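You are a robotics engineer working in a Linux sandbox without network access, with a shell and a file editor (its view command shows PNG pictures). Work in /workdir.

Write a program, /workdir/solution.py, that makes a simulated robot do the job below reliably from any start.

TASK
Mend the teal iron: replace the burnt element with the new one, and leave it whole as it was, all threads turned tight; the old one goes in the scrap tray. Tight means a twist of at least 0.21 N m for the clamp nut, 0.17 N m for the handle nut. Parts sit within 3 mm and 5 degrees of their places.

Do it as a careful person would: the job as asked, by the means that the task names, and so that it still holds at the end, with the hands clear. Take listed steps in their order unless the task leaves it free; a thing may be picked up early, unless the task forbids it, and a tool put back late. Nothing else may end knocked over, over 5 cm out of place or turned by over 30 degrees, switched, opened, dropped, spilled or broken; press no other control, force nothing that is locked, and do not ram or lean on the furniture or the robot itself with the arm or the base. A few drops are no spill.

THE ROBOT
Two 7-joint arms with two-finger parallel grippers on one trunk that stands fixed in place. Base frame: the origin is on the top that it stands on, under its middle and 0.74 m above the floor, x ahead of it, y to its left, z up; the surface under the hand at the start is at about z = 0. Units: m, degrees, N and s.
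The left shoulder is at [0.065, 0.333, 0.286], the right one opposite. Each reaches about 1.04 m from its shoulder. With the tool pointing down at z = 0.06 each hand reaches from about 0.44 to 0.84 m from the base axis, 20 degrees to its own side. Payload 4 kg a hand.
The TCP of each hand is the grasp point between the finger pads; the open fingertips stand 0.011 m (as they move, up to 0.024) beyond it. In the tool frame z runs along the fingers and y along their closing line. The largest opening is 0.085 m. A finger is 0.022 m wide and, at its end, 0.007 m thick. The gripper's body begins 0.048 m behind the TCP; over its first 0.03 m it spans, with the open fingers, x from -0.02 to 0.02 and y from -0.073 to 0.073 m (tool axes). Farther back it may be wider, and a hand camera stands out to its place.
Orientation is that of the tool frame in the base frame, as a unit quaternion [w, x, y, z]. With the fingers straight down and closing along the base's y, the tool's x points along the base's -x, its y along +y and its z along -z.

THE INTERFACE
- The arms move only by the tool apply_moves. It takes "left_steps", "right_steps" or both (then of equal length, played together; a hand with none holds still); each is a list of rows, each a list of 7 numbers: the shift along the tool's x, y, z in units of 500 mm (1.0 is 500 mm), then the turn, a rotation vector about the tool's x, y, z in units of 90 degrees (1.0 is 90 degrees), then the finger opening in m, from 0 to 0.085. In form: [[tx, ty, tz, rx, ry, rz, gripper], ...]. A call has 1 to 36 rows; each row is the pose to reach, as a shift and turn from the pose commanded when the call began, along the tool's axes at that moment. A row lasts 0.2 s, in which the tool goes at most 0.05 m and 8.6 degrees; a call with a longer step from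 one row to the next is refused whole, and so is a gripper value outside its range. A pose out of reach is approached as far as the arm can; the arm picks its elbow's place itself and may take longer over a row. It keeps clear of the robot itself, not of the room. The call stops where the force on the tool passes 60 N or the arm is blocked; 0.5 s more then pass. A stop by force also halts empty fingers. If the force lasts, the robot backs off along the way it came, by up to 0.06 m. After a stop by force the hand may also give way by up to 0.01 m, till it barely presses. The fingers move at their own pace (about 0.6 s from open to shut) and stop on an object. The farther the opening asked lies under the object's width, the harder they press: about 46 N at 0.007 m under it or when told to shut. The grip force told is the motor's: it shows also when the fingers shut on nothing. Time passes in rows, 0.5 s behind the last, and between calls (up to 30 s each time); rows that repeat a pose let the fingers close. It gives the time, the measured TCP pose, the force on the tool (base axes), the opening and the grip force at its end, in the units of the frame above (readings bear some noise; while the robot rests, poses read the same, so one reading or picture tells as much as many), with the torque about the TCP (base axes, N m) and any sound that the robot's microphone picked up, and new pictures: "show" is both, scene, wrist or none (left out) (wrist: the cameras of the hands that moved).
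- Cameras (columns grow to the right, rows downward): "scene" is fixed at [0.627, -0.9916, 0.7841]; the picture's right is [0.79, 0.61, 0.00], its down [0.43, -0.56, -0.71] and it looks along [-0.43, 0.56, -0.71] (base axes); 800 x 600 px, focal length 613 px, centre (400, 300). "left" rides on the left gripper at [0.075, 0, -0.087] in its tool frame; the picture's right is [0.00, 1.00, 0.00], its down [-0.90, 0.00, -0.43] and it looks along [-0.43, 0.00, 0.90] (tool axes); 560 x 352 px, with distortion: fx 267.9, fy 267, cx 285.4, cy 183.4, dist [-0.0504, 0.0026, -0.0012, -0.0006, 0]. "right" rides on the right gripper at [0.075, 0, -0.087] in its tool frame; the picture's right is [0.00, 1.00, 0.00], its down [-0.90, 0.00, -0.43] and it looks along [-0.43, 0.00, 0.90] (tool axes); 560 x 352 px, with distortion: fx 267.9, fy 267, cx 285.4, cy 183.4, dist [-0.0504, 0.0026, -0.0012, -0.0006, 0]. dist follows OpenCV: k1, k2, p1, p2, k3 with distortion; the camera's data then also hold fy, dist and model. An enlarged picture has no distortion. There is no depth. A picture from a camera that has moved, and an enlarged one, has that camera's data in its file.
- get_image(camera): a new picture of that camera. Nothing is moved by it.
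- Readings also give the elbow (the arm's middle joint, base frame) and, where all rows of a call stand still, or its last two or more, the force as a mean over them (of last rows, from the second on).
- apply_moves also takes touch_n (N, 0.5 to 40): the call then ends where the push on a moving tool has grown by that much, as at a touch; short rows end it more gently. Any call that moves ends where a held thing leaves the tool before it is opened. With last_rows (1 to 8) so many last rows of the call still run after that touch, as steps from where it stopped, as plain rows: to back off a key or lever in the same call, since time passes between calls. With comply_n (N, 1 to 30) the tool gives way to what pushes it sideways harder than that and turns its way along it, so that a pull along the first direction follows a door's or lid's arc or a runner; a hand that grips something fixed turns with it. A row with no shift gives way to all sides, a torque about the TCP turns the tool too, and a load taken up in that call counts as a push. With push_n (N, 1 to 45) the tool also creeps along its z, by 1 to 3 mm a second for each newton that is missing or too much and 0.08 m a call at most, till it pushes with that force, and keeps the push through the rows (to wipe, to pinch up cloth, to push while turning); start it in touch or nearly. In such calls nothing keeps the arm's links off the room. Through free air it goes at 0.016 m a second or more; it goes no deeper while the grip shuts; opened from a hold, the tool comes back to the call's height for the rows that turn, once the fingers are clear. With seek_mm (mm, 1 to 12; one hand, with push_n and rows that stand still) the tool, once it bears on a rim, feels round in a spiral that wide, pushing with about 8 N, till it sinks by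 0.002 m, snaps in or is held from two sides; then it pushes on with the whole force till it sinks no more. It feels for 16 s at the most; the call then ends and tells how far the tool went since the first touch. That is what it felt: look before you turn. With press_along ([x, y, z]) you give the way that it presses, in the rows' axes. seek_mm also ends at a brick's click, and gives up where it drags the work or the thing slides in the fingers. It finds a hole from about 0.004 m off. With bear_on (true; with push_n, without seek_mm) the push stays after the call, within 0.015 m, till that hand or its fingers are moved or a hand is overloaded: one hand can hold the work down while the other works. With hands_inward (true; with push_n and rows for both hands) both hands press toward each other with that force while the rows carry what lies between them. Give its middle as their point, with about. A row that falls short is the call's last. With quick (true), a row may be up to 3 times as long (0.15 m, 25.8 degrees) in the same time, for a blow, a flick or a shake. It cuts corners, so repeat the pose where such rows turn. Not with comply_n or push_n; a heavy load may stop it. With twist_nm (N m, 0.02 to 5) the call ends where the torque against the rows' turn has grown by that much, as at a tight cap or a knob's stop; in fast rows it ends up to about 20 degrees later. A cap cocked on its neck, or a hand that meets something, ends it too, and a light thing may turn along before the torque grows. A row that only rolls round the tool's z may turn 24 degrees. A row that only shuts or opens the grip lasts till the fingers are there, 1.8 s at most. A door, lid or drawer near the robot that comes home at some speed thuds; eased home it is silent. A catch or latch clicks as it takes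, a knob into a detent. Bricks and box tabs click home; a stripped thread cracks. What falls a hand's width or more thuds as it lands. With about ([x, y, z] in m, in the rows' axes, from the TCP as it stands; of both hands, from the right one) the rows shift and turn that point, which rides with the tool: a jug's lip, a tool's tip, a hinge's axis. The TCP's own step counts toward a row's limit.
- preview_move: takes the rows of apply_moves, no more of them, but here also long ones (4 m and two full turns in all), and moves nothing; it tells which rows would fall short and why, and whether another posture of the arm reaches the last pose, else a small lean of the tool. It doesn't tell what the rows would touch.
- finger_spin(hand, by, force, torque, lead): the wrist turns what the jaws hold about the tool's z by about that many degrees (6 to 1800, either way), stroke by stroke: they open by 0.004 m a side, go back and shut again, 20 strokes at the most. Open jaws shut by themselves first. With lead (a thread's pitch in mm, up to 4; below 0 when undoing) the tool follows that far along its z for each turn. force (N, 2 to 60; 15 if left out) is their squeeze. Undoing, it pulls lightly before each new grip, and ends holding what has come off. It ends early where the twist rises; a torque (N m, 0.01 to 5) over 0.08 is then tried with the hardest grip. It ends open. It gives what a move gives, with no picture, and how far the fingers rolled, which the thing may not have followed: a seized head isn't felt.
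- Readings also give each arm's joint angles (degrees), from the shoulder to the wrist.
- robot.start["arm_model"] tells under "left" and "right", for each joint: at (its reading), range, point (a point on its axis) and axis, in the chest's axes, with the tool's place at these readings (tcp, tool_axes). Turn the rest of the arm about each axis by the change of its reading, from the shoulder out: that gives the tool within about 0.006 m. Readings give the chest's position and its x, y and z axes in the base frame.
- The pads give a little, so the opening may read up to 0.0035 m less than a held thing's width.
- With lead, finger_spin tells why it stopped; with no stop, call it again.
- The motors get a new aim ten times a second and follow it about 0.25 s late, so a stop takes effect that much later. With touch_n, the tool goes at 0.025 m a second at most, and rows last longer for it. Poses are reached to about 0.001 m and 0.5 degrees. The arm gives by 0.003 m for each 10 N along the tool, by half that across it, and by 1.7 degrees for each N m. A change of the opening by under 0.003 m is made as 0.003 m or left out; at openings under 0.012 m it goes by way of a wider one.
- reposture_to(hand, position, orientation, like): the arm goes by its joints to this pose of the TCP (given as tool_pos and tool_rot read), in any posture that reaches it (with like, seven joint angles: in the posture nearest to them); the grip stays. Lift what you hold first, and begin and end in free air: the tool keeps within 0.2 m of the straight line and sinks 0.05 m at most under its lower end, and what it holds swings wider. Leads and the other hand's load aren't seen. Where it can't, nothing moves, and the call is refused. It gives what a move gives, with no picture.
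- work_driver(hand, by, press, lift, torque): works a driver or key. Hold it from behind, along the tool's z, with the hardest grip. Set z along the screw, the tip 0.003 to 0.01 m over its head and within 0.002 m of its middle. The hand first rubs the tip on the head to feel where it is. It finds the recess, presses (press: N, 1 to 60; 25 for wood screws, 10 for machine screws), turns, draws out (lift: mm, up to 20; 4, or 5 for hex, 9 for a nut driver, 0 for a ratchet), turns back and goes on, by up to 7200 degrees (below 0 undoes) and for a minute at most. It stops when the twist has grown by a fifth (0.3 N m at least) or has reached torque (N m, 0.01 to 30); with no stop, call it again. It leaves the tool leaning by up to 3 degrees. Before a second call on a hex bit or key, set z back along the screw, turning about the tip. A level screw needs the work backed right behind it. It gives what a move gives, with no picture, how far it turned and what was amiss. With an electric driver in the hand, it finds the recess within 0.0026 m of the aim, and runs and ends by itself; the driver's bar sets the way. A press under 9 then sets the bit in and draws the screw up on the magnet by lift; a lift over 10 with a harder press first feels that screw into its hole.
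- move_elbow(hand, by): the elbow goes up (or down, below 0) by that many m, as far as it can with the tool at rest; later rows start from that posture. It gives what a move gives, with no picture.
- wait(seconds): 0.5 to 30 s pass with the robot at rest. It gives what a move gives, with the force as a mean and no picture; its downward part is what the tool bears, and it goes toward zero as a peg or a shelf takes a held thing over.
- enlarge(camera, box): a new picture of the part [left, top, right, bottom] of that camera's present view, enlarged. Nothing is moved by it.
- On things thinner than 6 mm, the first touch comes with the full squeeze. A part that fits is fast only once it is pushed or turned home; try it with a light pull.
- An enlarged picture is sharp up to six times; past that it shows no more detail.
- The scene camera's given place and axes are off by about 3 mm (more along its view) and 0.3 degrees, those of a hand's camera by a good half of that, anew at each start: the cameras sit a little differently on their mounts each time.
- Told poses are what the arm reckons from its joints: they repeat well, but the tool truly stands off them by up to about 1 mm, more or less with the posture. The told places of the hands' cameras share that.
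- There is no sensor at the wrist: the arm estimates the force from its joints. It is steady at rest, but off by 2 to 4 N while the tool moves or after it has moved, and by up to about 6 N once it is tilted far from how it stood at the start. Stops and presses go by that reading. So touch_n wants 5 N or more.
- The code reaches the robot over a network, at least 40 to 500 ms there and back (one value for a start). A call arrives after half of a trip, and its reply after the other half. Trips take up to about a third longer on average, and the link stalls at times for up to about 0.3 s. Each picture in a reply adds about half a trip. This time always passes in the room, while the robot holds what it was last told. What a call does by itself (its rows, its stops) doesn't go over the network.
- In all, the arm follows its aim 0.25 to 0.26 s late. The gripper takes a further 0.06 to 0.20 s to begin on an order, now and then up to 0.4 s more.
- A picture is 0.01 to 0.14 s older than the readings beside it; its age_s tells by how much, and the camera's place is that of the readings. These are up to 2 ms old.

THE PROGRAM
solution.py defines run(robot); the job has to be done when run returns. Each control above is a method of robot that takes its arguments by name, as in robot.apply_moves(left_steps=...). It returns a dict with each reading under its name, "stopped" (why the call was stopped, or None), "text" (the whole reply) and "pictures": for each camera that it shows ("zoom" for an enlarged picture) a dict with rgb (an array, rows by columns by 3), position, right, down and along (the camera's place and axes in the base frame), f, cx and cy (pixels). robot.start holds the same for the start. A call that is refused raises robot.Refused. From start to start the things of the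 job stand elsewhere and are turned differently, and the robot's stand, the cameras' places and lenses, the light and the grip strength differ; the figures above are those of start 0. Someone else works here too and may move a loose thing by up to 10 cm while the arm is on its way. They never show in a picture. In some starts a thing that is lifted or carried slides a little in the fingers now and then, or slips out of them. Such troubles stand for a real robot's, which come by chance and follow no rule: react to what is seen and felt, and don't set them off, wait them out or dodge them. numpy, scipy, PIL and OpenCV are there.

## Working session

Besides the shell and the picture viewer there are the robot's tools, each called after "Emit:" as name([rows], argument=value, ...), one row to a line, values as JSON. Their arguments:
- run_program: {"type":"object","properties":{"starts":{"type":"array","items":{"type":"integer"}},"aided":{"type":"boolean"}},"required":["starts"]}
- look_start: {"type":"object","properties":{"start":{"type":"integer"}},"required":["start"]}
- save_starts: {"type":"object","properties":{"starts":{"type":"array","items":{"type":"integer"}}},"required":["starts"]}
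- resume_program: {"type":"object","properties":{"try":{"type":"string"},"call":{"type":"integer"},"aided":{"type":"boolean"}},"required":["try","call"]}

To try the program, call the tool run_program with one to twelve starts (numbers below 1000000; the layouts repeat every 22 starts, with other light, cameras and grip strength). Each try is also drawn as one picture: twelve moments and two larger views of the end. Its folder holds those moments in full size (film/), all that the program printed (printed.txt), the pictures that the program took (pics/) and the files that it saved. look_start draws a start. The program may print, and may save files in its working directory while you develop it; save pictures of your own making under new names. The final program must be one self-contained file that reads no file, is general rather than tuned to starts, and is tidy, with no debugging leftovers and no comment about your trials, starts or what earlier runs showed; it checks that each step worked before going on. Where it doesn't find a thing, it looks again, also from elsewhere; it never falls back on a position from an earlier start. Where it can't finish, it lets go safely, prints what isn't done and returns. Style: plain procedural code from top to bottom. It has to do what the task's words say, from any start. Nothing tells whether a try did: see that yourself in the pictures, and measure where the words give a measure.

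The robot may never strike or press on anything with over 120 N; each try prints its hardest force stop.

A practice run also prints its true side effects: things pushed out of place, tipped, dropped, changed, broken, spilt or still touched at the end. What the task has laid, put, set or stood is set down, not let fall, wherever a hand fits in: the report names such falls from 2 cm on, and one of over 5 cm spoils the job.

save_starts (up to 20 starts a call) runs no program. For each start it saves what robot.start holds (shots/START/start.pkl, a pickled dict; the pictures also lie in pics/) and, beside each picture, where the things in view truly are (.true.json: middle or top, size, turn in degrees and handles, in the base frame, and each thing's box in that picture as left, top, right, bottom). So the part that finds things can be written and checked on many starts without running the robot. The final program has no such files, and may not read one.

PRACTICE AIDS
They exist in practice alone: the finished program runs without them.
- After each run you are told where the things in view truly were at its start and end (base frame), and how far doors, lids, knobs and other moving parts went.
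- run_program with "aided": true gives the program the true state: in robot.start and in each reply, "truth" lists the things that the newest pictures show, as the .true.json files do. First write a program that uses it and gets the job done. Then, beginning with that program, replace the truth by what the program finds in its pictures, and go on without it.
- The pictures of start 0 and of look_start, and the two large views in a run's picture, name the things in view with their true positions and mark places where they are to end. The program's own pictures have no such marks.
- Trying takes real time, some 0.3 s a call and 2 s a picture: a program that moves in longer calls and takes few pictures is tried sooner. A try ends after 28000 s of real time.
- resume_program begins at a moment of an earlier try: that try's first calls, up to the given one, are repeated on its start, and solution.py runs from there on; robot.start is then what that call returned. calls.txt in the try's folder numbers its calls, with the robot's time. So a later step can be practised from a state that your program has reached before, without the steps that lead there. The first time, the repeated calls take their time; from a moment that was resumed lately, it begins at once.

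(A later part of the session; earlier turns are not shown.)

```bash
cd /workdir && ls && cat build.sh && wc -l src/*.py dev/*.py && cat src/a_kin.py src/b_model.py
```

```text
__pycache__
build.sh
dev
kin.py
mk.sh
mont.py
pics
runs
shots
solution.py
src
start0
#!/bin/sh
# build.sh final | log | truth
cd /workdir; cat src/[a-f]*.py > solution.py
[ "$1" = truth ] && cat dev/truth.py >> solution.py
[ "$1" != final ] && cat dev/log.py >> solution.py
[ -n "$2" ] && cat "$2" >> solution.py
python -m py_compile solution.py
  144 src/a_kin.py
  140 src/b_model.py
  430 src/c_plan.py
  113 src/d_move.py
   37 src/e_see.py
  368 src/f_job.py
   29 dev/cam.py
    5 dev/ed.py
   16 dev/emu.py
   93 dev/lib.py
   42 dev/log.py
   87 dev/offline.py
   11 dev/omap.py
   79 dev/part1.py
   15 dev/recs.py
   17 dev/t1.py
   17 dev/t2.py
   75 dev/truth.py
 1718 total
"""Mend the teal iron: take it apart, swap the element, and put it together again.

Lengths are in m and angles in degrees, but for joint angles (radians). A pose is a 4 x 4 matrix or, where it
is to be interpolated, the six numbers x, y, z, yaw, pitch, roll. A part's own frame has its origin in the
middle of its bottom face, x toward the iron's tip and z up.
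"""
import itertools

import cv2
import numpy as np
from scipy.spatial import cKDTree
from scipy.spatial.transform import Rotation

HANDS = ('left', 'right')
OTHER = {'left': 'right', 'right': 'left'}
WRIST = 0.3095      # from the wrist joint to the TCP
WIDE = 0.085        # the largest opening

NOW = {}            # the robot and its latest readings
ARM = {}            # for each hand: its model, what it was last told and what it holds
PLACE = {}          # where each thing is
FITTED = set()      # the parts that are on the iron
SPOT = {}           # the spot on the bench that is kept for each part
WANTED = []         # points of the bench over which a hand has to come down low
RANDOM = np.random.default_rng(0)


class Trouble(Exception):
    """A step did not work."""


class Dropped(Trouble):
    """A part has left the fingers."""


class Stuck(Trouble):
    """A part does not come off."""


# ---------------------------------------------------------------- poses and kinematics

def matrices(poses):
    poses = np.asarray(poses, float)
    flat = poses.reshape(-1, 6)
    T = np.tile(np.eye(4), (len(flat), 1, 1))
    T[:, :3, :3] = Rotation.from_euler('ZYX', flat[:, 3:], degrees=True).as_matrix()
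    T[:, :3, 3] = flat[:, :3]
    return T.reshape(poses.shape[:-1] + (4, 4))


def pose(x=0., y=0., z=0., yaw=0., pitch=0., roll=0.):
    return matrices([x, y, z, yaw, pitch, roll])


def numbers(T, near=(0, 0, 0, 0, 0, 180)):
    """The six numbers of poses, with the angles as close as they go to those of near."""
    near = np.asarray(near, float)[..., 3:]
    angles = np.degrees(np.stack([np.arctan2(T[..., 1, 0], T[..., 0, 0]), -np.arcsin(np.clip(T[..., 2, 0], -1, 1)),
                                  np.arctan2(T[..., 2, 1], T[..., 2, 2])], -1))
    return np.concatenate([T[..., :3, 3], near + wrapped(angles - near)], -1)


def wrapped(degrees):
    return (degrees + 180) % 360 - 180


def moved(T, points):
    return points @ np.swapaxes(T[..., :3, :3], -1, -2) + T[..., None, :3, 3]


def raised(six, by):
    return six + np.multiply.outer(by, [0, 0, 1, 0, 0, 0])


def hovering(six):
    """The pose above a grip from which the hand looks and comes down."""
    return raised(six, np.maximum(0.06, 0.17 - six[..., 2]))


def read_arm(start, hand):
    """The arm's joints as twists in the base frame."""
    model = start['arm_model'][hand]
    chest, tool = np.eye(4), np.eye(4)
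    chest[:3, :3], chest[:3, 3] = np.array(start['chest axes']).T, start['chest position']
    tool[:3, :3], tool[:3, 3] = np.array(model['tool_axes']).T, model['tcp']
    points = np.c_[model['point'], np.ones(7)] @ chest.T
    axes = np.array(model['axis']) @ chest[:3, :3].T
    axes /= np.linalg.norm(axes, axis=1)[:, None]
    twists = np.zeros((7, 4, 4))
    twists[:, :3, :3] = np.cross(np.eye(3), axes[:, None])
    twists[:, :3, 3] = np.cross(points[:, :3], axes)
    return dict(at=np.radians(model['at']), limits=np.radians(model['range']).T, points=points, axes=axes,
                twists=twists, tool=chest @ tool, shoulder=points[1, :3], side=1 if hand == 'right' else -1)


def forward(hand, q):
    """Tool poses, joint points and joint axes for many postures q."""
    arm = ARM[hand]
    change = (q - arm['at'])[..., None, None]
    links = np.eye(4) + np.sin(change) * arm['twists'] + (1 - np.cos(change)) * (arm['twists'] @ arm['twists'])
    for i in range(1, 7):
        links[:, i] = links[:, i - 1] @ links[:, i]
    points = np.einsum('njab,jb->nja', links[:, :, :3], arm['points'])
    axes = np.einsum('njab,jb->nja', links[:, :, :3, :3], arm['axes'])
    return links[:, 6] @ arm['tool'], points, axes


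def inverse(hand, goals, q, rounds, fixed=()):
    """The postures that reach the goals from q with the least joint motion, as the robot's do, and their misses."""
    for _ in range(rounds):
        T, points, axes = forward(hand, q)
        turn = np.cross(T[:, :3, :3], goals[:, :3, :3], axis=1).sum(2) / 2
        miss = np.c_[goals[:, :3, 3] - T[:, :3, 3], 0.3 * turn]
        J = np.concatenate([np.cross(axes, T[:, None, :3, 3] - points), 0.3 * axes], 2)
        J[:, list(fixed)] = 0
        step = (J @ np.linalg.solve(J.transpose(0, 2, 1) @ J + 1e-5 * np.eye(6), miss[..., None]))[..., 0]
        q = q + step / np.maximum(1, np.abs(step).max(1) / 0.5)[:, None]
    return q, np.linalg.norm(miss, axis=1) + np.linalg.norm(T[:, :3, :3] - goals[:, :3, :3], axis=(1, 2)) / 10


def within_limits(hand, q):
    """Whether the postures keep off the joints' ends, with the elbow well bent."""
    low, high = ARM[hand]['limits'] + np.radians([[3, 3, 3, 10, 3, 3, 4], [-3, -3, -3, -0.7, -3, -3, -4]])
    return ((q > low) & (q < high)).all(-1)


def within_reach(hand, T, spare=0.):
    span = np.linalg.norm(T[..., :3, 3] - WRIST * T[..., :3, 2] - ARM[hand]['shoulder'], axis=-1)
    return (span > 0.24 + spare) & (span < 0.732 - spare)


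def postures(hand, goals, swings):
    """For each goal and each swing of the upper arm, the posture with the elbow above the wrist."""
    arm = ARM[hand]
    swing = np.tile(np.radians(swings), len(goals))
    goals = np.repeat(goals, len(swings), axis=0)
    away = goals[:, :3, 3] - WRIST * goals[:, :3, 2] - arm['shoulder']
    bearing = np.arctan2(away[:, 1], away[:, 0])
    q = np.zeros((len(goals), 7)) + [0, 0.5, 0, 1.6, 0, 1.0, 0]
    q[:, 0], q[:, 2] = arm['side'] * bearing + 0.7 * swing, swing
    q[:, 6] = arm['side'] * (np.arctan2(goals[:, 0, 1], -goals[:, 1, 1]) - bearing)
    q = inverse(hand, goals, q, 14, fixed=[2])[0]
    return (q + np.pi) % (2 * np.pi) - np.pi


# ---------------------------------------------------------------- the things and their shapes

def boat(rear, tip, half):
    """The outline that the soleplate, hood, element and pressure plate share."""
    t = np.linspace(0, 1, 41)
    side = half * np.where(t < 0.35, 1 - 0.14 * (1 - t / 0.35) ** 2, 1 - 0.98 * (np.abs(t - 0.35) / 0.65) ** 2.1)
    u = rear + (tip - rear) * t
    return np.r_[np.c_[u, -side], np.c_[u, side][::-1]]


def slab(rear, front, half, corner=0., v=0.):
    """A rectangle with rounded corners."""
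    a = np.radians(np.linspace(0, 90, 10) + np.arange(0, 360, 90)[:, None]).ravel()
    u = np.repeat([front - corner, rear + corner, rear + corner, front - corner], 10)
    return np.c_[u + corner * np.cos(a), v + np.repeat([1, 1, -1, -1], 10) * (half - corner) + corner * np.sin(a)]


def disc(radius, u=0., v=0.):
    return slab(u - radius, u + radius, radius, radius, v)


STUD = 0.057        # the studs stand this far before and behind the spindle
STUD_TOP = 0.132
SPINDLE_TOP = 0.072

# Each thing as upright prisms: outline, bottom, top.
NUT = [(disc(0.0125), 0, 0.014)]
ELEMENT = [(boat(-0.0855, 0.0895, 0.0405), 0, 0.003), (slab(-0.085, -0.069, 0.018, 0.002), 0.003, 0.021)]
SOLIDS = {
    'rear nut': NUT, 'front nut': NUT, 'burnt element': ELEMENT, 'new element': ELEMENT,
    'handle': [(slab(-0.074, 0.074, 0.0145, 0.0125), 0.04, 0.058),
               (disc(0.0135, -STUD), 0, 0.04), (disc(0.0135, STUD), 0, 0.04)],
    'knob': [(disc(0.018), 0, 0.014)],
    'hood': [(boat(-0.092, 0.114, 0.0545), 0, 0.034), (slab(-0.0785, 0.0755, 0.021, 0.014), 0.034, 0.046),
             (slab(-0.106, -0.092, 0.012), 0.017, 0.022)],
    'clamp nut': [(disc(0.014), 0, 0.013)],
    'plate': [(boat(-0.0665, 0.0865, 0.029), 0, 0.011)],
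    'sole': [(boat(-0.0935, 0.1155, 0.056), 0.008, 0.016), (disc(0.003), 0.016, SPINDLE_TOP),
             (disc(0.003, -STUD), 0.016, STUD_TOP), (disc(0.003, STUD), 0.016, STUD_TOP)],
    'jig': [(slab(-0.125, 0.13, 0.08), 0, 0.008), (boat(-0.109, 0.115, 0.071), 0.008, 0.016)],
    'tray': [(slab(-0.1075, 0.1075, 0.0575, 0.012), 0, 0.022)],
}
TRAY_FLOOR = 0.004
LEAFLET = np.array([[-0.21, -0.0965, 0], [0.21, -0.0965, 0], [0.21, 0.06, 0.265], [-0.21, 0.06, 0.265]])

# Each part's place on the iron, in the order in which they come off.
SEAT = {'rear nut': pose(-STUD, z=0.12), 'front nut': pose(STUD, z=0.12), 'handle': pose(z=0.062),
        'knob': pose(z=0.062), 'hood': pose(z=0.016), 'clamp nut': pose(z=0.03), 'plate': pose(z=0.019),
        'burnt element': pose(z=0.016), 'new element': pose(z=0.016)}
ROUND = ('rear nut', 'front nut', 'clamp nut', 'knob')
PITCH = {'rear nut': 0.001, 'front nut': 0.001, 'clamp nut': 0.00125}
TURNS = 6           # about so many turns take a nut from the start of its thread to its seat

# How each part is gripped: where along it, how high the fingertips end, its width there, and the opening.
GRIP = {'rear nut': (0, 0.0025, 0.025, 0.038), 'front nut': (0, 0.0025, 0.025, 0.038),
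        'handle': (0, 0.036, 0.029, 0.042), 'knob': (0, 0.002, 0.036, 0.048), 'hood': (0, 0.0365, 0.042, 0.054),
        'clamp nut': (0, 0.004, 0.028, 0.04), 'plate': (-0.012, 0.003, 0.058, 0.069),
        'burnt element': (-0.077, 0.0045, 0.036, 0.05), 'new element': (-0.077, 0.0045, 0.036, 0.05)}

# The bench, from the jig that is fixed to it: its front edge, and as boxes (from, to, front, back, height)
# the neighbours' work, and the wall with their leaflets.
BENCH_EDGE = -0.18
KITS = [(0.335, 0.52, 0.025, 0.065, 0.014), (0.354, 0.52, 0.042, 0.048, 0.082), (0.405, 0.52, -0.12, 0, 0.042), (-0.5, -0.365, -0.13, 0.16, 0.075)]
BACKDROP = [(-0.8, 1.0, 0.5, 0.5, 0.9), (0.47, 0.9, 0.26, 0.45, 0.26), (-0.8, -0.4, 0.24, 0.45, 0.26),
            (-0.8, -0.52, -0.12, 0.16, 0.14), (0.54, 0.9, -0.12, 0.2, 0.07)]


def spaced(outline, step):
    """Points at even steps round an outline, and its direction there."""
    loop = np.r_[outline, outline[:1]]
    way = np.r_[0, np.cumsum(np.linalg.norm(np.diff(loop, axis=0), axis=1) + 1e-9)]
    count = max(8, int(way[-1] / step))
    at = (np.arange(count) + 0.5) * way[-1] / count
    before, after = (np.c_[np.interp(at + d, way, loop[:, 0]), np.interp(at + d, way, loop[:, 1])]
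                     for d in (-2e-4, 2e-4))
    return (before + after) / 2, (after - before) / np.linalg.norm(after - before, axis=1)[:, None]


def filling(outline, step, inset=0.):
    """A grid of points inside an outline."""
    low, high = outline.min(0), outline.max(0)
    axes = [np.linspace(a, b, int((b - a) / step) + 3)[1:-1] for a, b in zip(low, high)]
    contour = (outline * 1000).astype(np.float32)
    return np.array([p for p in itertools.product(*axes)
                     if cv2.pointPolygonTest(contour, (p[0] * 1000, p[1] * 1000), True) >= inset * 1000]).reshape(-1, 2)


def at_height(points, z):
    return np.c_[points, np.full(len(points), z)]


def skin(solids, step=0.008):
    """Points on the walls and tops of prisms."""
    points = []
    for outline, bottom, top in solids:
        rim = spaced(outline, step)[0]
        points += [at_height(rim, z) for z in np.linspace(top, bottom, int((top - bottom) / step) + 2)]
        points.append(at_height(filling(outline, step), top))
    return np.concatenate(points)


SKIN = {name: skin(solids) for name, solids in SOLIDS.items()}
SKIN['tray'] = np.concatenate([at_height(spaced(SOLIDS['tray'][0][0], 0.006)[0], z) for z in (0.008, 0.015, 0.022)])
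SKIN['leaflet'] = np.linspace(np.linspace(*LEAFLET[:2], 29), np.linspace(*LEAFLET[:1:-1], 29), 21).reshape(-1, 3)
SKIN['kits'] = skin([(slab(a, b, (d - c) / 2, v=(c + d) / 2), 0, h) for a, b, c, d, h in KITS], 0.014)
SKIN['backdrop'] = skin([(slab(a, b, (d - c) / 2, v=(c + d) / 2), 0, h) for a, b, c, d, h in BACKDROP], 0.055)
MARGIN = {'sole': 0.001, 'jig': 0.001, 'leaflet': 0.012, 'kits': 0.008, 'backdrop': 0.035}
TRUNK = skin([(disc(0.052), 0, 0.06), (slab(-0.1, 0.095, 0.03), 0.06, 0.11), (slab(-0.07, 0.025, 0.02), 0.11, 0.9)], 0.02)


def finger_end(opening):
    """How far the fingertips stand beyond the TCP."""
    return np.sqrt(0.05715 ** 2 - (opening / 2 - 0.0049) ** 2) - 0.0325


def hand_boxes(opening):
    """The hand as boxes in the tool frame: the fingers first, then the body and the camera."""
    y, end, knuckle = opening / 2, finger_end(opening), 0.063 + 0.13 * opening
    finger = np.array([[[-0.011, y, end - 0.02], [0.011, y + 0.0075, end]],
                       [[-0.011, y, end - 0.04], [0.011, y + 0.02, end - 0.02]],
                       [[-0.019, y - 0.005, -0.048], [0.019, y + 0.032, end - 0.04]]])
    body = [[[-0.02, -knuckle, -0.095], [0.02, knuckle, -0.048]], [[-0.037, -0.03, -0.14], [0.037, 0.03, -0.097]],
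            [[-0.054, -0.017, -0.116], [-0.033, 0.017, -0.08]], [[0.063, -0.017, -0.111], [0.096, 0.017, -0.079]],
            [[0.03, -0.012, -0.125], [0.07, 0.012, -0.1]], [[0.03, -0.047, -0.16], [0.075, 0.047, -0.137]]]
    return np.sort(np.r_[finger, finger * [1, -1, 1], body], axis=1)


def corners(boxes):
    return np.array([list(itertools.product(*box.T)) for box in boxes])


def gripping(name, spin, lean, tilt=0):
    """The tool's pose in a part's frame: the hand leans about the jaws' line, which is level but for the tilt."""
    along, tip, width, _ = GRIP[name]
    if 'element' in name and spin % 180:
        tip += 0.004
    sine = np.sin(np.radians(lean))
    return (pose(along, 0, tip + 0.011 * abs(sine) + abs(tilt) * width / 115, spin)
            @ pose(0.007 * sine, pitch=-lean, roll=180 + tilt) @ pose(z=-finger_end(width)))
```

```bash
cd /workdir && cat src/c_plan.py
```

```text
# ---------------------------------------------------------------- planning

def joints(hand):
    return np.radians(NOW[hand + '_joint angles'])


def arm_balls(hand, q):
    """The arm from the upper arm to the gripper as balls: their middles for many postures, and their radii."""
    T, points, _ = forward(hand, q)
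    shoulder, elbow, wrist = points[:, 1], points[:, 3], points[:, 5]
    middles = np.r_[np.linspace(shoulder, elbow, 9)[3:], np.linspace(elbow, wrist, 8)[1:],
                    np.linspace(wrist, T[:, :3, 3] - 0.135 * T[:, :3, 2], 6)[1:]]
    return middles.transpose(1, 0, 2), np.r_[[0.049] * 5, 0.068, [0.043] * 6, 0.056, [0.04] * 5]


def column(hand):
    return np.linspace(ARM[hand]['points'][0, :3] * [1, 1, 0], ARM[hand]['shoulder'], 15)


def obstacles(hand, but=(), other=None):
    """What a hand has to keep off, as points with a radius each; other: the other arm's posture and opening."""
    far = OTHER[hand]
    q, opening = other or (ARM[far]['rest'], WIDE)
    middles, radii = arm_balls(far, q[None])
    boxes = hand_boxes(opening)
    gripper = np.r_[corners(boxes).reshape(-1, 3), boxes.mean(1)]
    groups = [(middles[0], radii + np.r_[[0.02] * 15, 0.017, 0.012, 0.006]), (moved(forward(far, q[None])[0][0], gripper), 0.01),
              (column(far), 0.064), (column(hand), 0.064), (TRUNK, 0.015)]
    for name, T in PLACE.items():
        if name not in but:
            groups.append((moved(T, SKIN[name]), MARGIN.get(name, 0.001 if name in FITTED else 0.006)))
    return (np.concatenate([points for points, _ in groups]).astype(np.float32),
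            np.concatenate([np.broadcast_to(radius, len(points)) for points, radius in groups]).astype(np.float32))


def boxes_clear(T, boxes, cloud):
    """For each pose T, whether the boxes that ride on it keep off the bench top and the obstacles."""
    low, high = boxes[:, 0], boxes[:, 1]
    middle, half = (low.min(0) + high.max(0)) / 2, (high.max(0) - low.min(0)) / 2
    points, radii = cloud
    clear = T[:, 2, 3] + np.minimum(T[:, None, 2, :3] * low, T[:, None, 2, :3] * high).sum(2).min(1) > 0.001
    centres = moved(T, middle[None])[:, 0].astype(np.float32)
    reach = np.linalg.norm(half) + radii
    near = (points ** 2).sum(1) - 2 * centres @ points.T + (centres ** 2).sum(1)[:, None] < reach ** 2
    for k in np.flatnonzero(clear):
        local, radius = (points[near[k]] - T[k, :3, 3]) @ T[k, :3, :3], radii[near[k]]
        close = (np.abs(local - middle) < half + radius[:, None]).all(1)
        outside = np.maximum(np.maximum(low - local[close, None], local[close, None] - high), 0)
        clear[k] = ((outside ** 2).sum(2).min(1) > radius[close] ** 2).all()
    return clear


def arm_clear(hand, q, cloud, spare=0.):
    middles, sizes = arm_balls(hand, q)
    sizes = sizes + spare * (np.arange(len(sizes)) < 14)
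    points, radii = cloud
    high = points[:, 2] + radii > (middles[..., 2] - sizes).min()
    gaps = np.linalg.norm(middles[:, :, None].astype(np.float32) - points[high], axis=-1) - radii[high]
    return (gaps > sizes[:, None]).all() and (middles[..., 2] > sizes).all()


def divided(paths, step=0.02, turn=12):
    """Paths of key poses, all cut into the same short steps."""
    pieces = [paths[:, :1]]
    for a, b in zip(paths.transpose(1, 0, 2), paths.transpose(1, 0, 2)[1:]):
        count = max(np.linalg.norm((b - a)[:, :3], axis=1).max() / step, np.abs(b - a)[:, 3:].max() / turn)
        pieces.append(np.linspace(a, b, int(count) + 2, axis=1)[:, 1:])
    return np.concatenate(pieces, 1)


def first_clear(hand, paths, opening, cloud, start=None, also=None):
    """The number of the first path that the arm can follow without touching, and the posture to begin it in."""
    paths = np.asarray(paths, float)
    if not len(paths):
        return None
    boxes, backward = hand_boxes(opening), NOW['backward'] and start is None
    swings = np.array([0, -25, 25, -50, 50]) + 25 * NOW['jitter'] if start is None else [0]
    hopeful = np.flatnonzero(within_reach(hand, matrices(paths)).all(1))[:600]
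    for batch in np.array_split(hopeful, [8, 40, 120, 240, 360, 480]):
        if not len(batch):
            break
        T = matrices(divided(paths[batch])[:, ::-1 if backward else 1])
        q = postures(hand, T[:, 0], swings) if start is None else np.tile(start, (len(T), 1))
        sound, track = np.ones(len(q), bool), []
        for goals in np.repeat(T, len(swings), axis=0).transpose(1, 0, 2, 3):
            q, miss = inverse(hand, goals, q, 2)
            sound &= (miss < 0.004) & within_limits(hand, q)
            track.append(q)
        tracks = np.stack(track, 1).reshape(len(T), len(swings), -1, 7)
        for number, poses, ways, fine in zip(batch, T, tracks, sound.reshape(len(T), -1)):
            if fine.any() and (also is None or also(number)) and boxes_clear(poses, boxes, cloud).all():
                for way in sorted(ways[fine], key=lambda way: np.abs(way[:, 2]).max()):
                    if arm_clear(hand, way[::2], cloud) and (start is not None or arm_clear(hand, way[[0, -1]], cloud, 0.012)):
                        return number, way[-1 if backward else 0]
    return None


def joint_line_clear(hand, a, b, cloud):
    """Whether the arm can go straight in its joints from a to b."""
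    q = np.linspace(a, b, int(np.abs(b - a).max() / 0.06) + 4)[1:-1]
    T, points, _ = forward(hand, q)
    upper_arm = np.linspace(points[:, 1], points[:, 3], 6, axis=1)
    T[:, 2, 3] -= 0.015 * np.sin(np.linspace(0, np.pi, len(T))) ** 2
    return (arm_clear(hand, q[::2], cloud) and np.linalg.norm(upper_arm - moved(T, np.array([[0, 0, -0.05]])), axis=2).min() > 0.13
            and boxes_clear(T, hand_boxes(ARM[hand]['opening']), cloud).all())


def plan_travel(hand, goal, cloud):
    """Postures that lead through free air to the goal: two trees of them are grown till they meet."""
    start = joints(hand)
    if joint_line_clear(hand, start, goal, cloud):
        return [goal]
    trees = [[[start]], [[goal]]]
    for count in range(1500):
        mine, theirs = trees[count % 2], trees[1 - count % 2]
        branch = mine[RANDOM.integers(len(mine))]
        q = branch[-1] + RANDOM.uniform(0.1, 0.5) * RANDOM.normal([0, -0.5, 0, -0.2, 0, 0, 0], [0.6, 0.3, 0.6, 0.4, 0.7, 0.5, 0.9])
        if within_limits(hand, q) and joint_line_clear(hand, branch[-1], q, cloud):
            mine.append(branch + [q])
            nearest = min(theirs, key=lambda way: np.abs(way[-1] - q).sum())
            if joint_line_clear(hand, q, nearest[-1], cloud):
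                way = (mine[-1] + nearest[::-1])[::1 if count % 2 == 0 else -1]
                for k in range(len(way) - 2, 0, -1):
                    if joint_line_clear(hand, way[k - 1], way[k + 1], cloud):
                        del way[k]
                return way[1:]
    raise Trouble('no free way for the %s arm' % hand)


def rest_posture(hand):
    """A posture with the hand high up, away from the iron, the wall and the other arm's way to the iron."""
    bearings = np.radians(np.arange(-80, 50, 10))
    q = np.zeros((len(bearings), 7)) + np.radians([0, 0, 0, 55, 0, 100, 0])
    q[:, 0] = ARM[hand]['side'] * bearings
    tools = forward(hand, q)[0][:, :3, 3]
    local = moved(np.linalg.inv(PLACE['jig']), tools)
    way = np.linspace(ARM[OTHER[hand]]['shoulder'], PLACE['jig'][:3, 3] + [0.15, 0, 0], 20)
    room = np.minimum(np.hypot(0.8 * local[:, 0], local[:, 1]), 1.6 * cKDTree(way[:, :2]).query(tools[:, :2])[0])
    return q[np.argmax(np.minimum(room, 0.6) - 5 * np.maximum(local[:, 1] - 0.22, 0))]


def by_reach(point):
    """The hands, with the one first that reaches a point best."""
    return sorted(HANDS, key=lambda hand: abs(np.linalg.norm((point - ARM[hand]['shoulder'])[:2]) - 0.47))


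def grips(name):
    """The ways to grip a part, and what each costs."""
    if name in ROUND:
        ways = itertools.product(np.arange(0, 360, 30) + 30 * NOW['jitter'], (0, 6, -6, 14, -14, 24, -24), [0])
    elif 'element' in name:
        leans = np.array([12, 18, 24, 30, 37, 44, 52, 0, -13, -26]) + 6 * NOW['jitter']
        ways = [(spin, way * lean, 0) for spin, way in ((0, 1), (180, -1)) for lean in leans]
        ways += itertools.product((90, 270), (0, 14, -14, 28, -28, 42), [0])
    else:
        tilt = 1.5 if name == 'handle' else 3
        ways = itertools.product((0, 180), np.array([0, 5, -5, 12, -12, 20, -20, 30, -30]) + 6 * NOW['jitter'], (0, tilt, -tilt))
    ways = list(ways)
    return (np.array([gripping(name, *way) for way in ways]),
            np.array([abs(lean) / 8 + 0.3 * (lean < 0) + 2.5 * (tilt != 0) + 5 * ('element' in name and spin % 180 != 0)
                      for spin, lean, tilt in ways]))


def persistently(plan, *args):
    """What a planner gives; where it finds nothing, it tries the grips and postures that lie in between."""
    for NOW['jitter'], NOW['backward'] in ((0, False), (0, True), (0.5, False), (-0.25, True), (0.25, False)):
        route = plan(*args)
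        if route:
            break
    NOW['jitter'], NOW['backward'] = 0, False
    return route


def over_iron(name, T):
    return np.linalg.norm((T - PLACE['sole'] @ SEAT[name])[:2, 3]) < 0.008 and T[2, 3] > 0.01


def can_grip(hand, name, T, cloud):
    """Whether the hand can come down to each of the poses T, with its fingers open for that part."""
    fine = within_reach(hand, T) & within_reach(hand, matrices(hovering(numbers(T))))
    for height in (0, 0.03, 0.06):
        fine[fine] = boxes_clear(pose(z=height) @ T[fine], hand_boxes(GRIP[name][3]), cloud)
    return fine


def plan_carry(hand, name, goals, helper=None, hold=None):
    """A clear route that takes a part up, across and down to one of the goals; given a hold, from where it is held.

    The route's key poses are: above the part, at it, lifted, half way, over the goal, at it, and above it."""
    cloud, told = obstacles(hand, [name]), ARM[hand]['told']
    if hold is None:
        start = PLACE[name]
        holds, costs = grips(name)
        fine = can_grip(hand, name, start @ holds, obstacles(hand, [name], helper))
        holds, costs = holds[fine], costs[fine] + np.abs(wrapped(numbers(start @ holds[fine])[:, 3] - told[3])) / 150
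    else:
        start, holds, costs = matrices(told) @ np.linalg.inv(hold), hold[None], np.zeros(1)
    if name in PITCH or name == 'knob' and not over_iron(name, goals[0]):
        goals = [pose(*goal[:3, 3], numbers(start)[3] + spin) for goal in goals for spin in (0, 45, -45, 90, -90, 150, -150)]
    goals = np.array(goals)
    grip_of, goal_of = np.nonzero(can_grip(hand, name, (goals @ holds[:, None]).reshape(-1, 4, 4), cloud).reshape(-1, len(goals)))
    if not len(grip_of):
        return None
    top = SPINDLE_TOP if name in ('knob', 'clamp nut') else STUD_TOP
    lowest = np.array([max(top + 0.014 if over_iron(name, T) else T[2, 3] + 0.035 for T in (start, goal)) for goal in goals])
    pair, long_way, extra, bulge = np.array(list(itertools.product(
        range(len(grip_of)), (0, 1), (0, 0.06, 0.12), (0, 0.04, -0.04, 0.1, -0.1)))).T
    grip_of, goal_of = grip_of[pair.astype(int)], goal_of[pair.astype(int)]
    a = numbers(start @ holds[grip_of], told)
    b = numbers(goals[goal_of] @ holds[grip_of], a)
    b[:, 3] -= long_way * np.copysign(360, b[:, 3] - a[:, 3])
    lifted = raised(a, lowest[goal_of] + extra - start[2, 3])
    over = raised(b, lowest[goal_of] + extra - goals[goal_of, 2, 3])
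    aside = (b - a)[:, [1, 0]] * [-1, 1]
    half_way = (lifted + over) / 2
    half_way[:, :2] += bulge[:, None] * aside / (np.linalg.norm(aside, axis=1)[:, None] + 1e-6)
    paths = np.stack([hovering(a), a, lifted, half_way, over, b, hovering(b)], 1)
    turn = np.abs(b[:, 3] - a[:, 3])
    costs = costs[grip_of] + turn / 70 + 30 * extra + 15 * np.abs(bulge)
    order = [k for k in np.argsort(costs) if turn[k] < 275]
    body = np.array([[[*outline.min(0), bottom], [*outline.max(0), top]] for outline, bottom, top in SOLIDS[name]])

    def part_clear(number):
        T = matrices(divided(paths[order[number], None, 2:5])[0]) @ np.linalg.inv(holds[grip_of[order[number]]])
        on_bench = moved(np.linalg.inv(PLACE['jig']), T[:, :3, 3])[:, 1].min() > BENCH_EDGE
        return on_bench and boxes_clear(T, body + [[-0.004], [0.004]], cloud).all()

    if hold is None:
        found = first_clear(hand, paths[order], GRIP[name][3], cloud, also=part_clear)
    else:
        found = first_clear(hand, paths[order, 1:], GRIP[name][3], cloud, joints(hand), part_clear)
    if not found:
        return None
    k = order[found[0]]
    return dict(hand=hand, posture=found[1], keys=paths[k], hold=holds[grip_of[k]], goal=goals[goal_of[k]], cost=costs[k])


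def plan_move(name, goals):
    """The better hand's route that brings a part to one of the goals."""
    routes = []
    for handicap, hand in enumerate(by_reach(PLACE['sole'][:3, 3])):
        if not routes or routes[0]['cost'] > 2:
            route = plan_carry(hand, name, goals)
            if route:
                routes.append(dict(route, cost=route['cost'] + handicap))
    return min(routes, key=lambda route: route['cost'], default=None)


def free_spots(name, yaws):
    """Free places on the bench for a part, and what each costs."""
    taken = [moved(T, SKIN[other]) for other, T in [*PLACE.items(), *SPOT.items()] if other != name and T[2, 3] < 0.04]
    taken += [moved(PLACE['tray'], at_height(filling(SOLIDS['tray'][0][0], 0.015), 0)), TRUNK]
    taken += [at_height(filling(disc(0.056, *column(hand)[0, :2]), 0.015), 0) for hand in HANDS]
    taken.append(moved(PLACE['leaflet'], at_height(filling(slab(-0.21, 0.21, 0.2, v=0.11), 0.02), 0)))
    tree = cKDTree(np.concatenate(taken)[:, :2])
    along, _, _, opening = GRIP[name]
    fingers = disc(opening / 2 + 0.004)[::4] if name in ROUND else slab(along - 0.011, along + 0.011, opening / 2)[::10]
    room = at_height(np.concatenate([spaced(outline, 0.015)[0] for outline, _, _ in SOLIDS[name]] + [fingers]), 0)
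    grid = np.array([(u, v, 0, yaw, 0, 0) for u in np.arange(-0.34, 0.34, 0.01)
                     for v in np.arange(BENCH_EDGE + 0.03, 0.36, 0.01) for yaw in yaws])
    grid = grid[tree.query((PLACE['jig'] @ matrices(grid))[:, :2, 3])[0] > 0.02]
    spots = PLACE['jig'] @ matrices(grid)
    gap = tree.query(moved(spots, room)[..., :2], distance_upper_bound=0.04)[0].min(1)
    edge = moved(matrices(grid), room)[..., 1].min(1) - BENCH_EDGE
    posts = cKDTree([[0, 0]] + [column(hand)[0, :2] for hand in HANDS]).query(spots[:, :2, 3])[0]
    in_line = np.abs(grid[:, 1]) < 0.06
    cost = (np.hypot(grid[:, 0], grid[:, 1]) - 4 * np.minimum(gap, 0.03) - 2 * np.minimum(edge, 0.06)
            - 3 * np.minimum(posts, 0.13) + 0.06 * in_line + np.abs(wrapped(grid[:, 3])) / 1500)
    if WANTED and 'element' not in name:
        cost += 0.3 * (cKDTree(WANTED).query(moved(spots, room)[..., :2], distance_upper_bound=0.02)[0].min(1) < 0.015)
    kept = np.zeros(len(spots), bool)
    if name in SPOT:
        kept = (np.abs(spots - SPOT[name]) * [0.05 * (name not in ROUND), 0, 0, 1]).max((1, 2)) < 0.005
    free = (gap > np.where(kept, 0.004, 0.009)) & (edge > -0.022)
    spots, cost = spots[free], (cost - kept)[free]
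    if name == 'plate':
        on_hood = (SPOT if 'hood' in FITTED else PLACE)['hood'] @ pose(-0.008, z=SOLIDS['hood'][1][2])
        spots, cost = np.r_[spots, [on_hood]], np.r_[cost, -0.2]
    return spots, cost


def plan_parking(name, hands=None, helper=None):
    """A route to a free spot for a part: to the one kept for it, if that is still free."""
    spots, cost = free_spots(name, (0,) if name in ROUND else range(0, 360, 30))
    for hand in hands or by_reach(PLACE[name][:3, 3]):
        holds, costs = grips(name)
        fine = can_grip(hand, name, PLACE[name] @ holds, obstacles(hand, [name], helper))
        T = spots[:, None] @ holds[fine]
        reached = within_reach(hand, T, 0.004) & within_reach(hand, pose(z=0.14) @ T, 0.004)
        total = cost + np.where(reached, costs[fine] / 10, np.inf).min(1, initial=np.inf)
        left, routes = [k for k in np.argsort(total) if total[k] < np.inf], []
        for _ in range(15):
            if left and all(total[left[0]] + 0.1 < route['cost'] for route in routes):
                route = plan_carry(hand, name, [spots[left[0]]], helper)
                if route:
                    routes.append(dict(route, cost=cost[left[0]] + route['cost'] / 10))
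                left = [k for k in left if np.abs((spots[k] - spots[left[0]]) * [0.04, 0.04, 0, 1]).max() > 0.025]
        if routes:
            return min(routes, key=lambda route: route['cost'])
    return None


def without(names, plan, *args):
    """What a planner gives once those parts are off the iron."""
    away = {name: PLACE.pop(name) for name in names if name in FITTED}
    route = plan(*args)
    PLACE.update(away)
    return route


def plan_staging(name, goals):
    """A route to a spot from which a hand can bring a part to one of the goals, once the iron is open for it."""
    spots, cost = free_spots(name, (0,) if name in ROUND else range(0, 360, 20))
    holds, now, above = grips(name)[0], PLACE[name], list(SEAT)[:list(SEAT).index(name)]
    clouds = {hand: obstacles(hand, [name]) for hand in HANDS}
    legs = [{hand: holds[can_grip(hand, name, now @ holds, clouds[hand])] for hand in HANDS},
            {hand: holds[np.any([can_grip(hand, name, goal @ holds, without(above, obstacles, hand, [name]))
                                 for goal in goals], 0)] for hand in HANDS}]
    for leg in legs:
        cost[~np.any([within_reach(hand, spots[:, None] @ leg[hand], 0.005).any(1) for hand in HANDS], 0)] = np.inf
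    left, tries = [k for k in np.argsort(cost) if cost[k] < np.inf], 0
    while left and tries < 30:
        spot = spots[left[0]]
        left = [k for k in left if np.abs(spots[k] - spot).max() > 0.015]
        if all(any(can_grip(hand, name, spot @ leg[hand], clouds[hand]).any() for hand in HANDS) for leg in legs):
            tries += 1
            PLACE[name] = spot
            onward = without(above, plan_move, name, goals)
            PLACE[name] = now
            route = onward and plan_move(name, [spot])
            if route:
                return route
    return None


def tray_goals():
    return [PLACE['tray'] @ pose(z=TRAY_FLOOR, yaw=yaw) @ pose(-0.002) for yaw in (0, 180)]


def keep_spots():
    """Share out the bench before anything is laid on it: room for the elements' ways, then the largest part first."""
    order = list(SEAT)
    for name, goals in (('burnt element', tray_goals()), ('new element', [PLACE['sole'] @ SEAT['new element']])):
        route = without(order[:order.index(name)], plan_move, name, goals)
        if route:
            boxes = hand_boxes(GRIP[name][3])
            hand = moved(matrices(route['keys'][[1, 5]]), np.r_[corners(boxes).reshape(-1, 3), boxes.mean(1)]).reshape(-1, 3)
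            WANTED.extend(hand[hand[:, 2] < 0.07, :2])
    for name in ('hood', 'plate', 'handle', 'knob', 'clamp nut', 'front nut', 'rear nut'):
        route = without(order[:order.index(name)], persistently, plan_parking, name)
        if not route:
            raise Trouble('no spot to lay the %s' % name)
        SPOT[name] = route['goal']


def round_nut(name, spins, lean):
    """The tool's poses as it grips a nut from those sides."""
    turns = np.outer(spins, [0, 0, 0, 1, 0, 0])
    return numbers(pose(*PLACE[name][:3, 3]) @ matrices(turns) @ gripping(name, 0, lean), turns + [0, 0, 0, 0, 0, 180])


def plan_strokes(name, way):
    """The longest clear stroke for turning a nut that way (1 undoes)."""
    opening, best = GRIP[name][3], None
    for handicap, hand in enumerate(by_reach(PLACE[name][:3, 3])):
        cloud, options = obstacles(hand, [name]), []
        for lean in (0, 4, -4, 9, -9, 15, -15, 24, -24):
            spins = numbers(PLACE['sole'])[3] + way * np.arange(0, 360, 10) + 10 * NOW['jitter']
            T = matrices(round_nut(name, spins, lean))
            free = within_reach(hand, T) & boxes_clear(T, hand_boxes(opening), cloud)
            for first, count in itertools.product(range(36), (14, 12, 10, 8, 6, 4)):
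                cost = 0.3 * handicap + 10 / count + abs(lean) / 30 + 0.2 * (lean != 0)
                if free[(first + np.arange(count + 1)) % 36].all() and (not best or cost < best['cost']):
                    options.append(dict(hand=hand, cost=cost, lean=lean, spins=spins[first] + way * np.linspace(0, 10 * count, 13)))
        options.sort(key=lambda option: option['cost'])
        paths = [round_nut(name, option['spins'], option['lean']) for option in options]
        found = first_clear(hand, [[hovering(path[0]), *path] for path in paths], opening, cloud)
        if found:
            best = dict(options[found[0]], posture=found[1], keys=[hovering(paths[found[0]][0])])
    return best


def plan_knob():
    """A way for one hand to press on the hood, and a route for the other to take the knob meanwhile."""
    deck, plinth = SOLIDS['hood'][0][2], SOLIDS['hood'][1][2]
    for hand in sorted(HANDS, key=lambda hand: np.linalg.norm(ARM[hand]['shoulder'] - PLACE['knob'][:3, 3])):
        helper, alone = OTHER[hand], plan_parking('knob', [hand])
        if not alone:
            continue
        points, radii = obstacles(helper)
        pulling = inverse(hand, matrices([alone['keys'][1]]), alone['posture'][None], 10)[0]
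        middles, sizes = arm_balls(hand, np.r_[[alone['posture']], pulling])
        cloud = np.r_[points, middles[0], middles[1]].astype(np.float32), np.r_[radii, sizes, sizes]
        for spots, opening in (([(0.038, 0, plinth), (-0.038, 0, plinth)], 0.024),
                               ([(u, v, plinth) for u in (0.034, -0.034) for v in (0.013, -0.013)], 0),
                               ([(u, v, deck) for u in (0.022, -0.022) for v in (0.034, -0.034)], 0)):
            options = []
            for lean, (u, v, z), yaw in itertools.product((-45, 55, 45, 62, -36), spots, range(0, 360, 10)):
                if opening == 0 or yaw % 180 == 0:
                    tip = PLACE['hood'] @ pose(u, v, z + 0.004, yaw, -lean, 180)
                    touch = tip @ pose(0.011 * np.sign(lean), 0, -finger_end(opening))
                    options.append([numbers(touch @ pose(z=-0.09)), numbers(touch)])
            for _ in range(4):
                found = first_clear(helper, options, opening, cloud)
                if not found:
                    break
                keys, options = options[found[0]], options[found[0] + 1:]
                pressing = inverse(helper, matrices([keys[1]]), found[1][None], 10)[0][0]
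                route = plan_parking('knob', [hand], (pressing, opening))
                if route and arm_clear(hand, route['posture'][None], obstacles(hand, other=(pressing, opening))):
                    return dict(route, helper=dict(hand=helper, keys=keys, opening=opening, posture=found[1]))
    return None


def plan_view(point, distance, hands=None):
    """A hand, a pose and a posture from which its camera looks down at a point."""
    for hand in hands or by_reach(point):
        options = []
        for yaw, slant in itertools.product(range(0, 360, 30), (15, 0, 30, 42)):
            camera = pose(*point, yaw, slant, 180) @ pose(z=-distance)
            six = numbers(camera @ pose(pitch=25.5) @ pose(-0.075, 0, 0.087))
            options.append((abs(slant - 12) / 20 + abs(wrapped(yaw - ARM[hand]['told'][3])) / 120, [six]))
        options = [keys for _, keys in sorted(options, key=lambda option: option[0])]
        points, radii = obstacles(hand)
        found = first_clear(hand, options, WIDE, (points, radii + 0.015))
        if found:
            return dict(hand=hand, keys=options[found[0]], posture=found[1])
    return None
```

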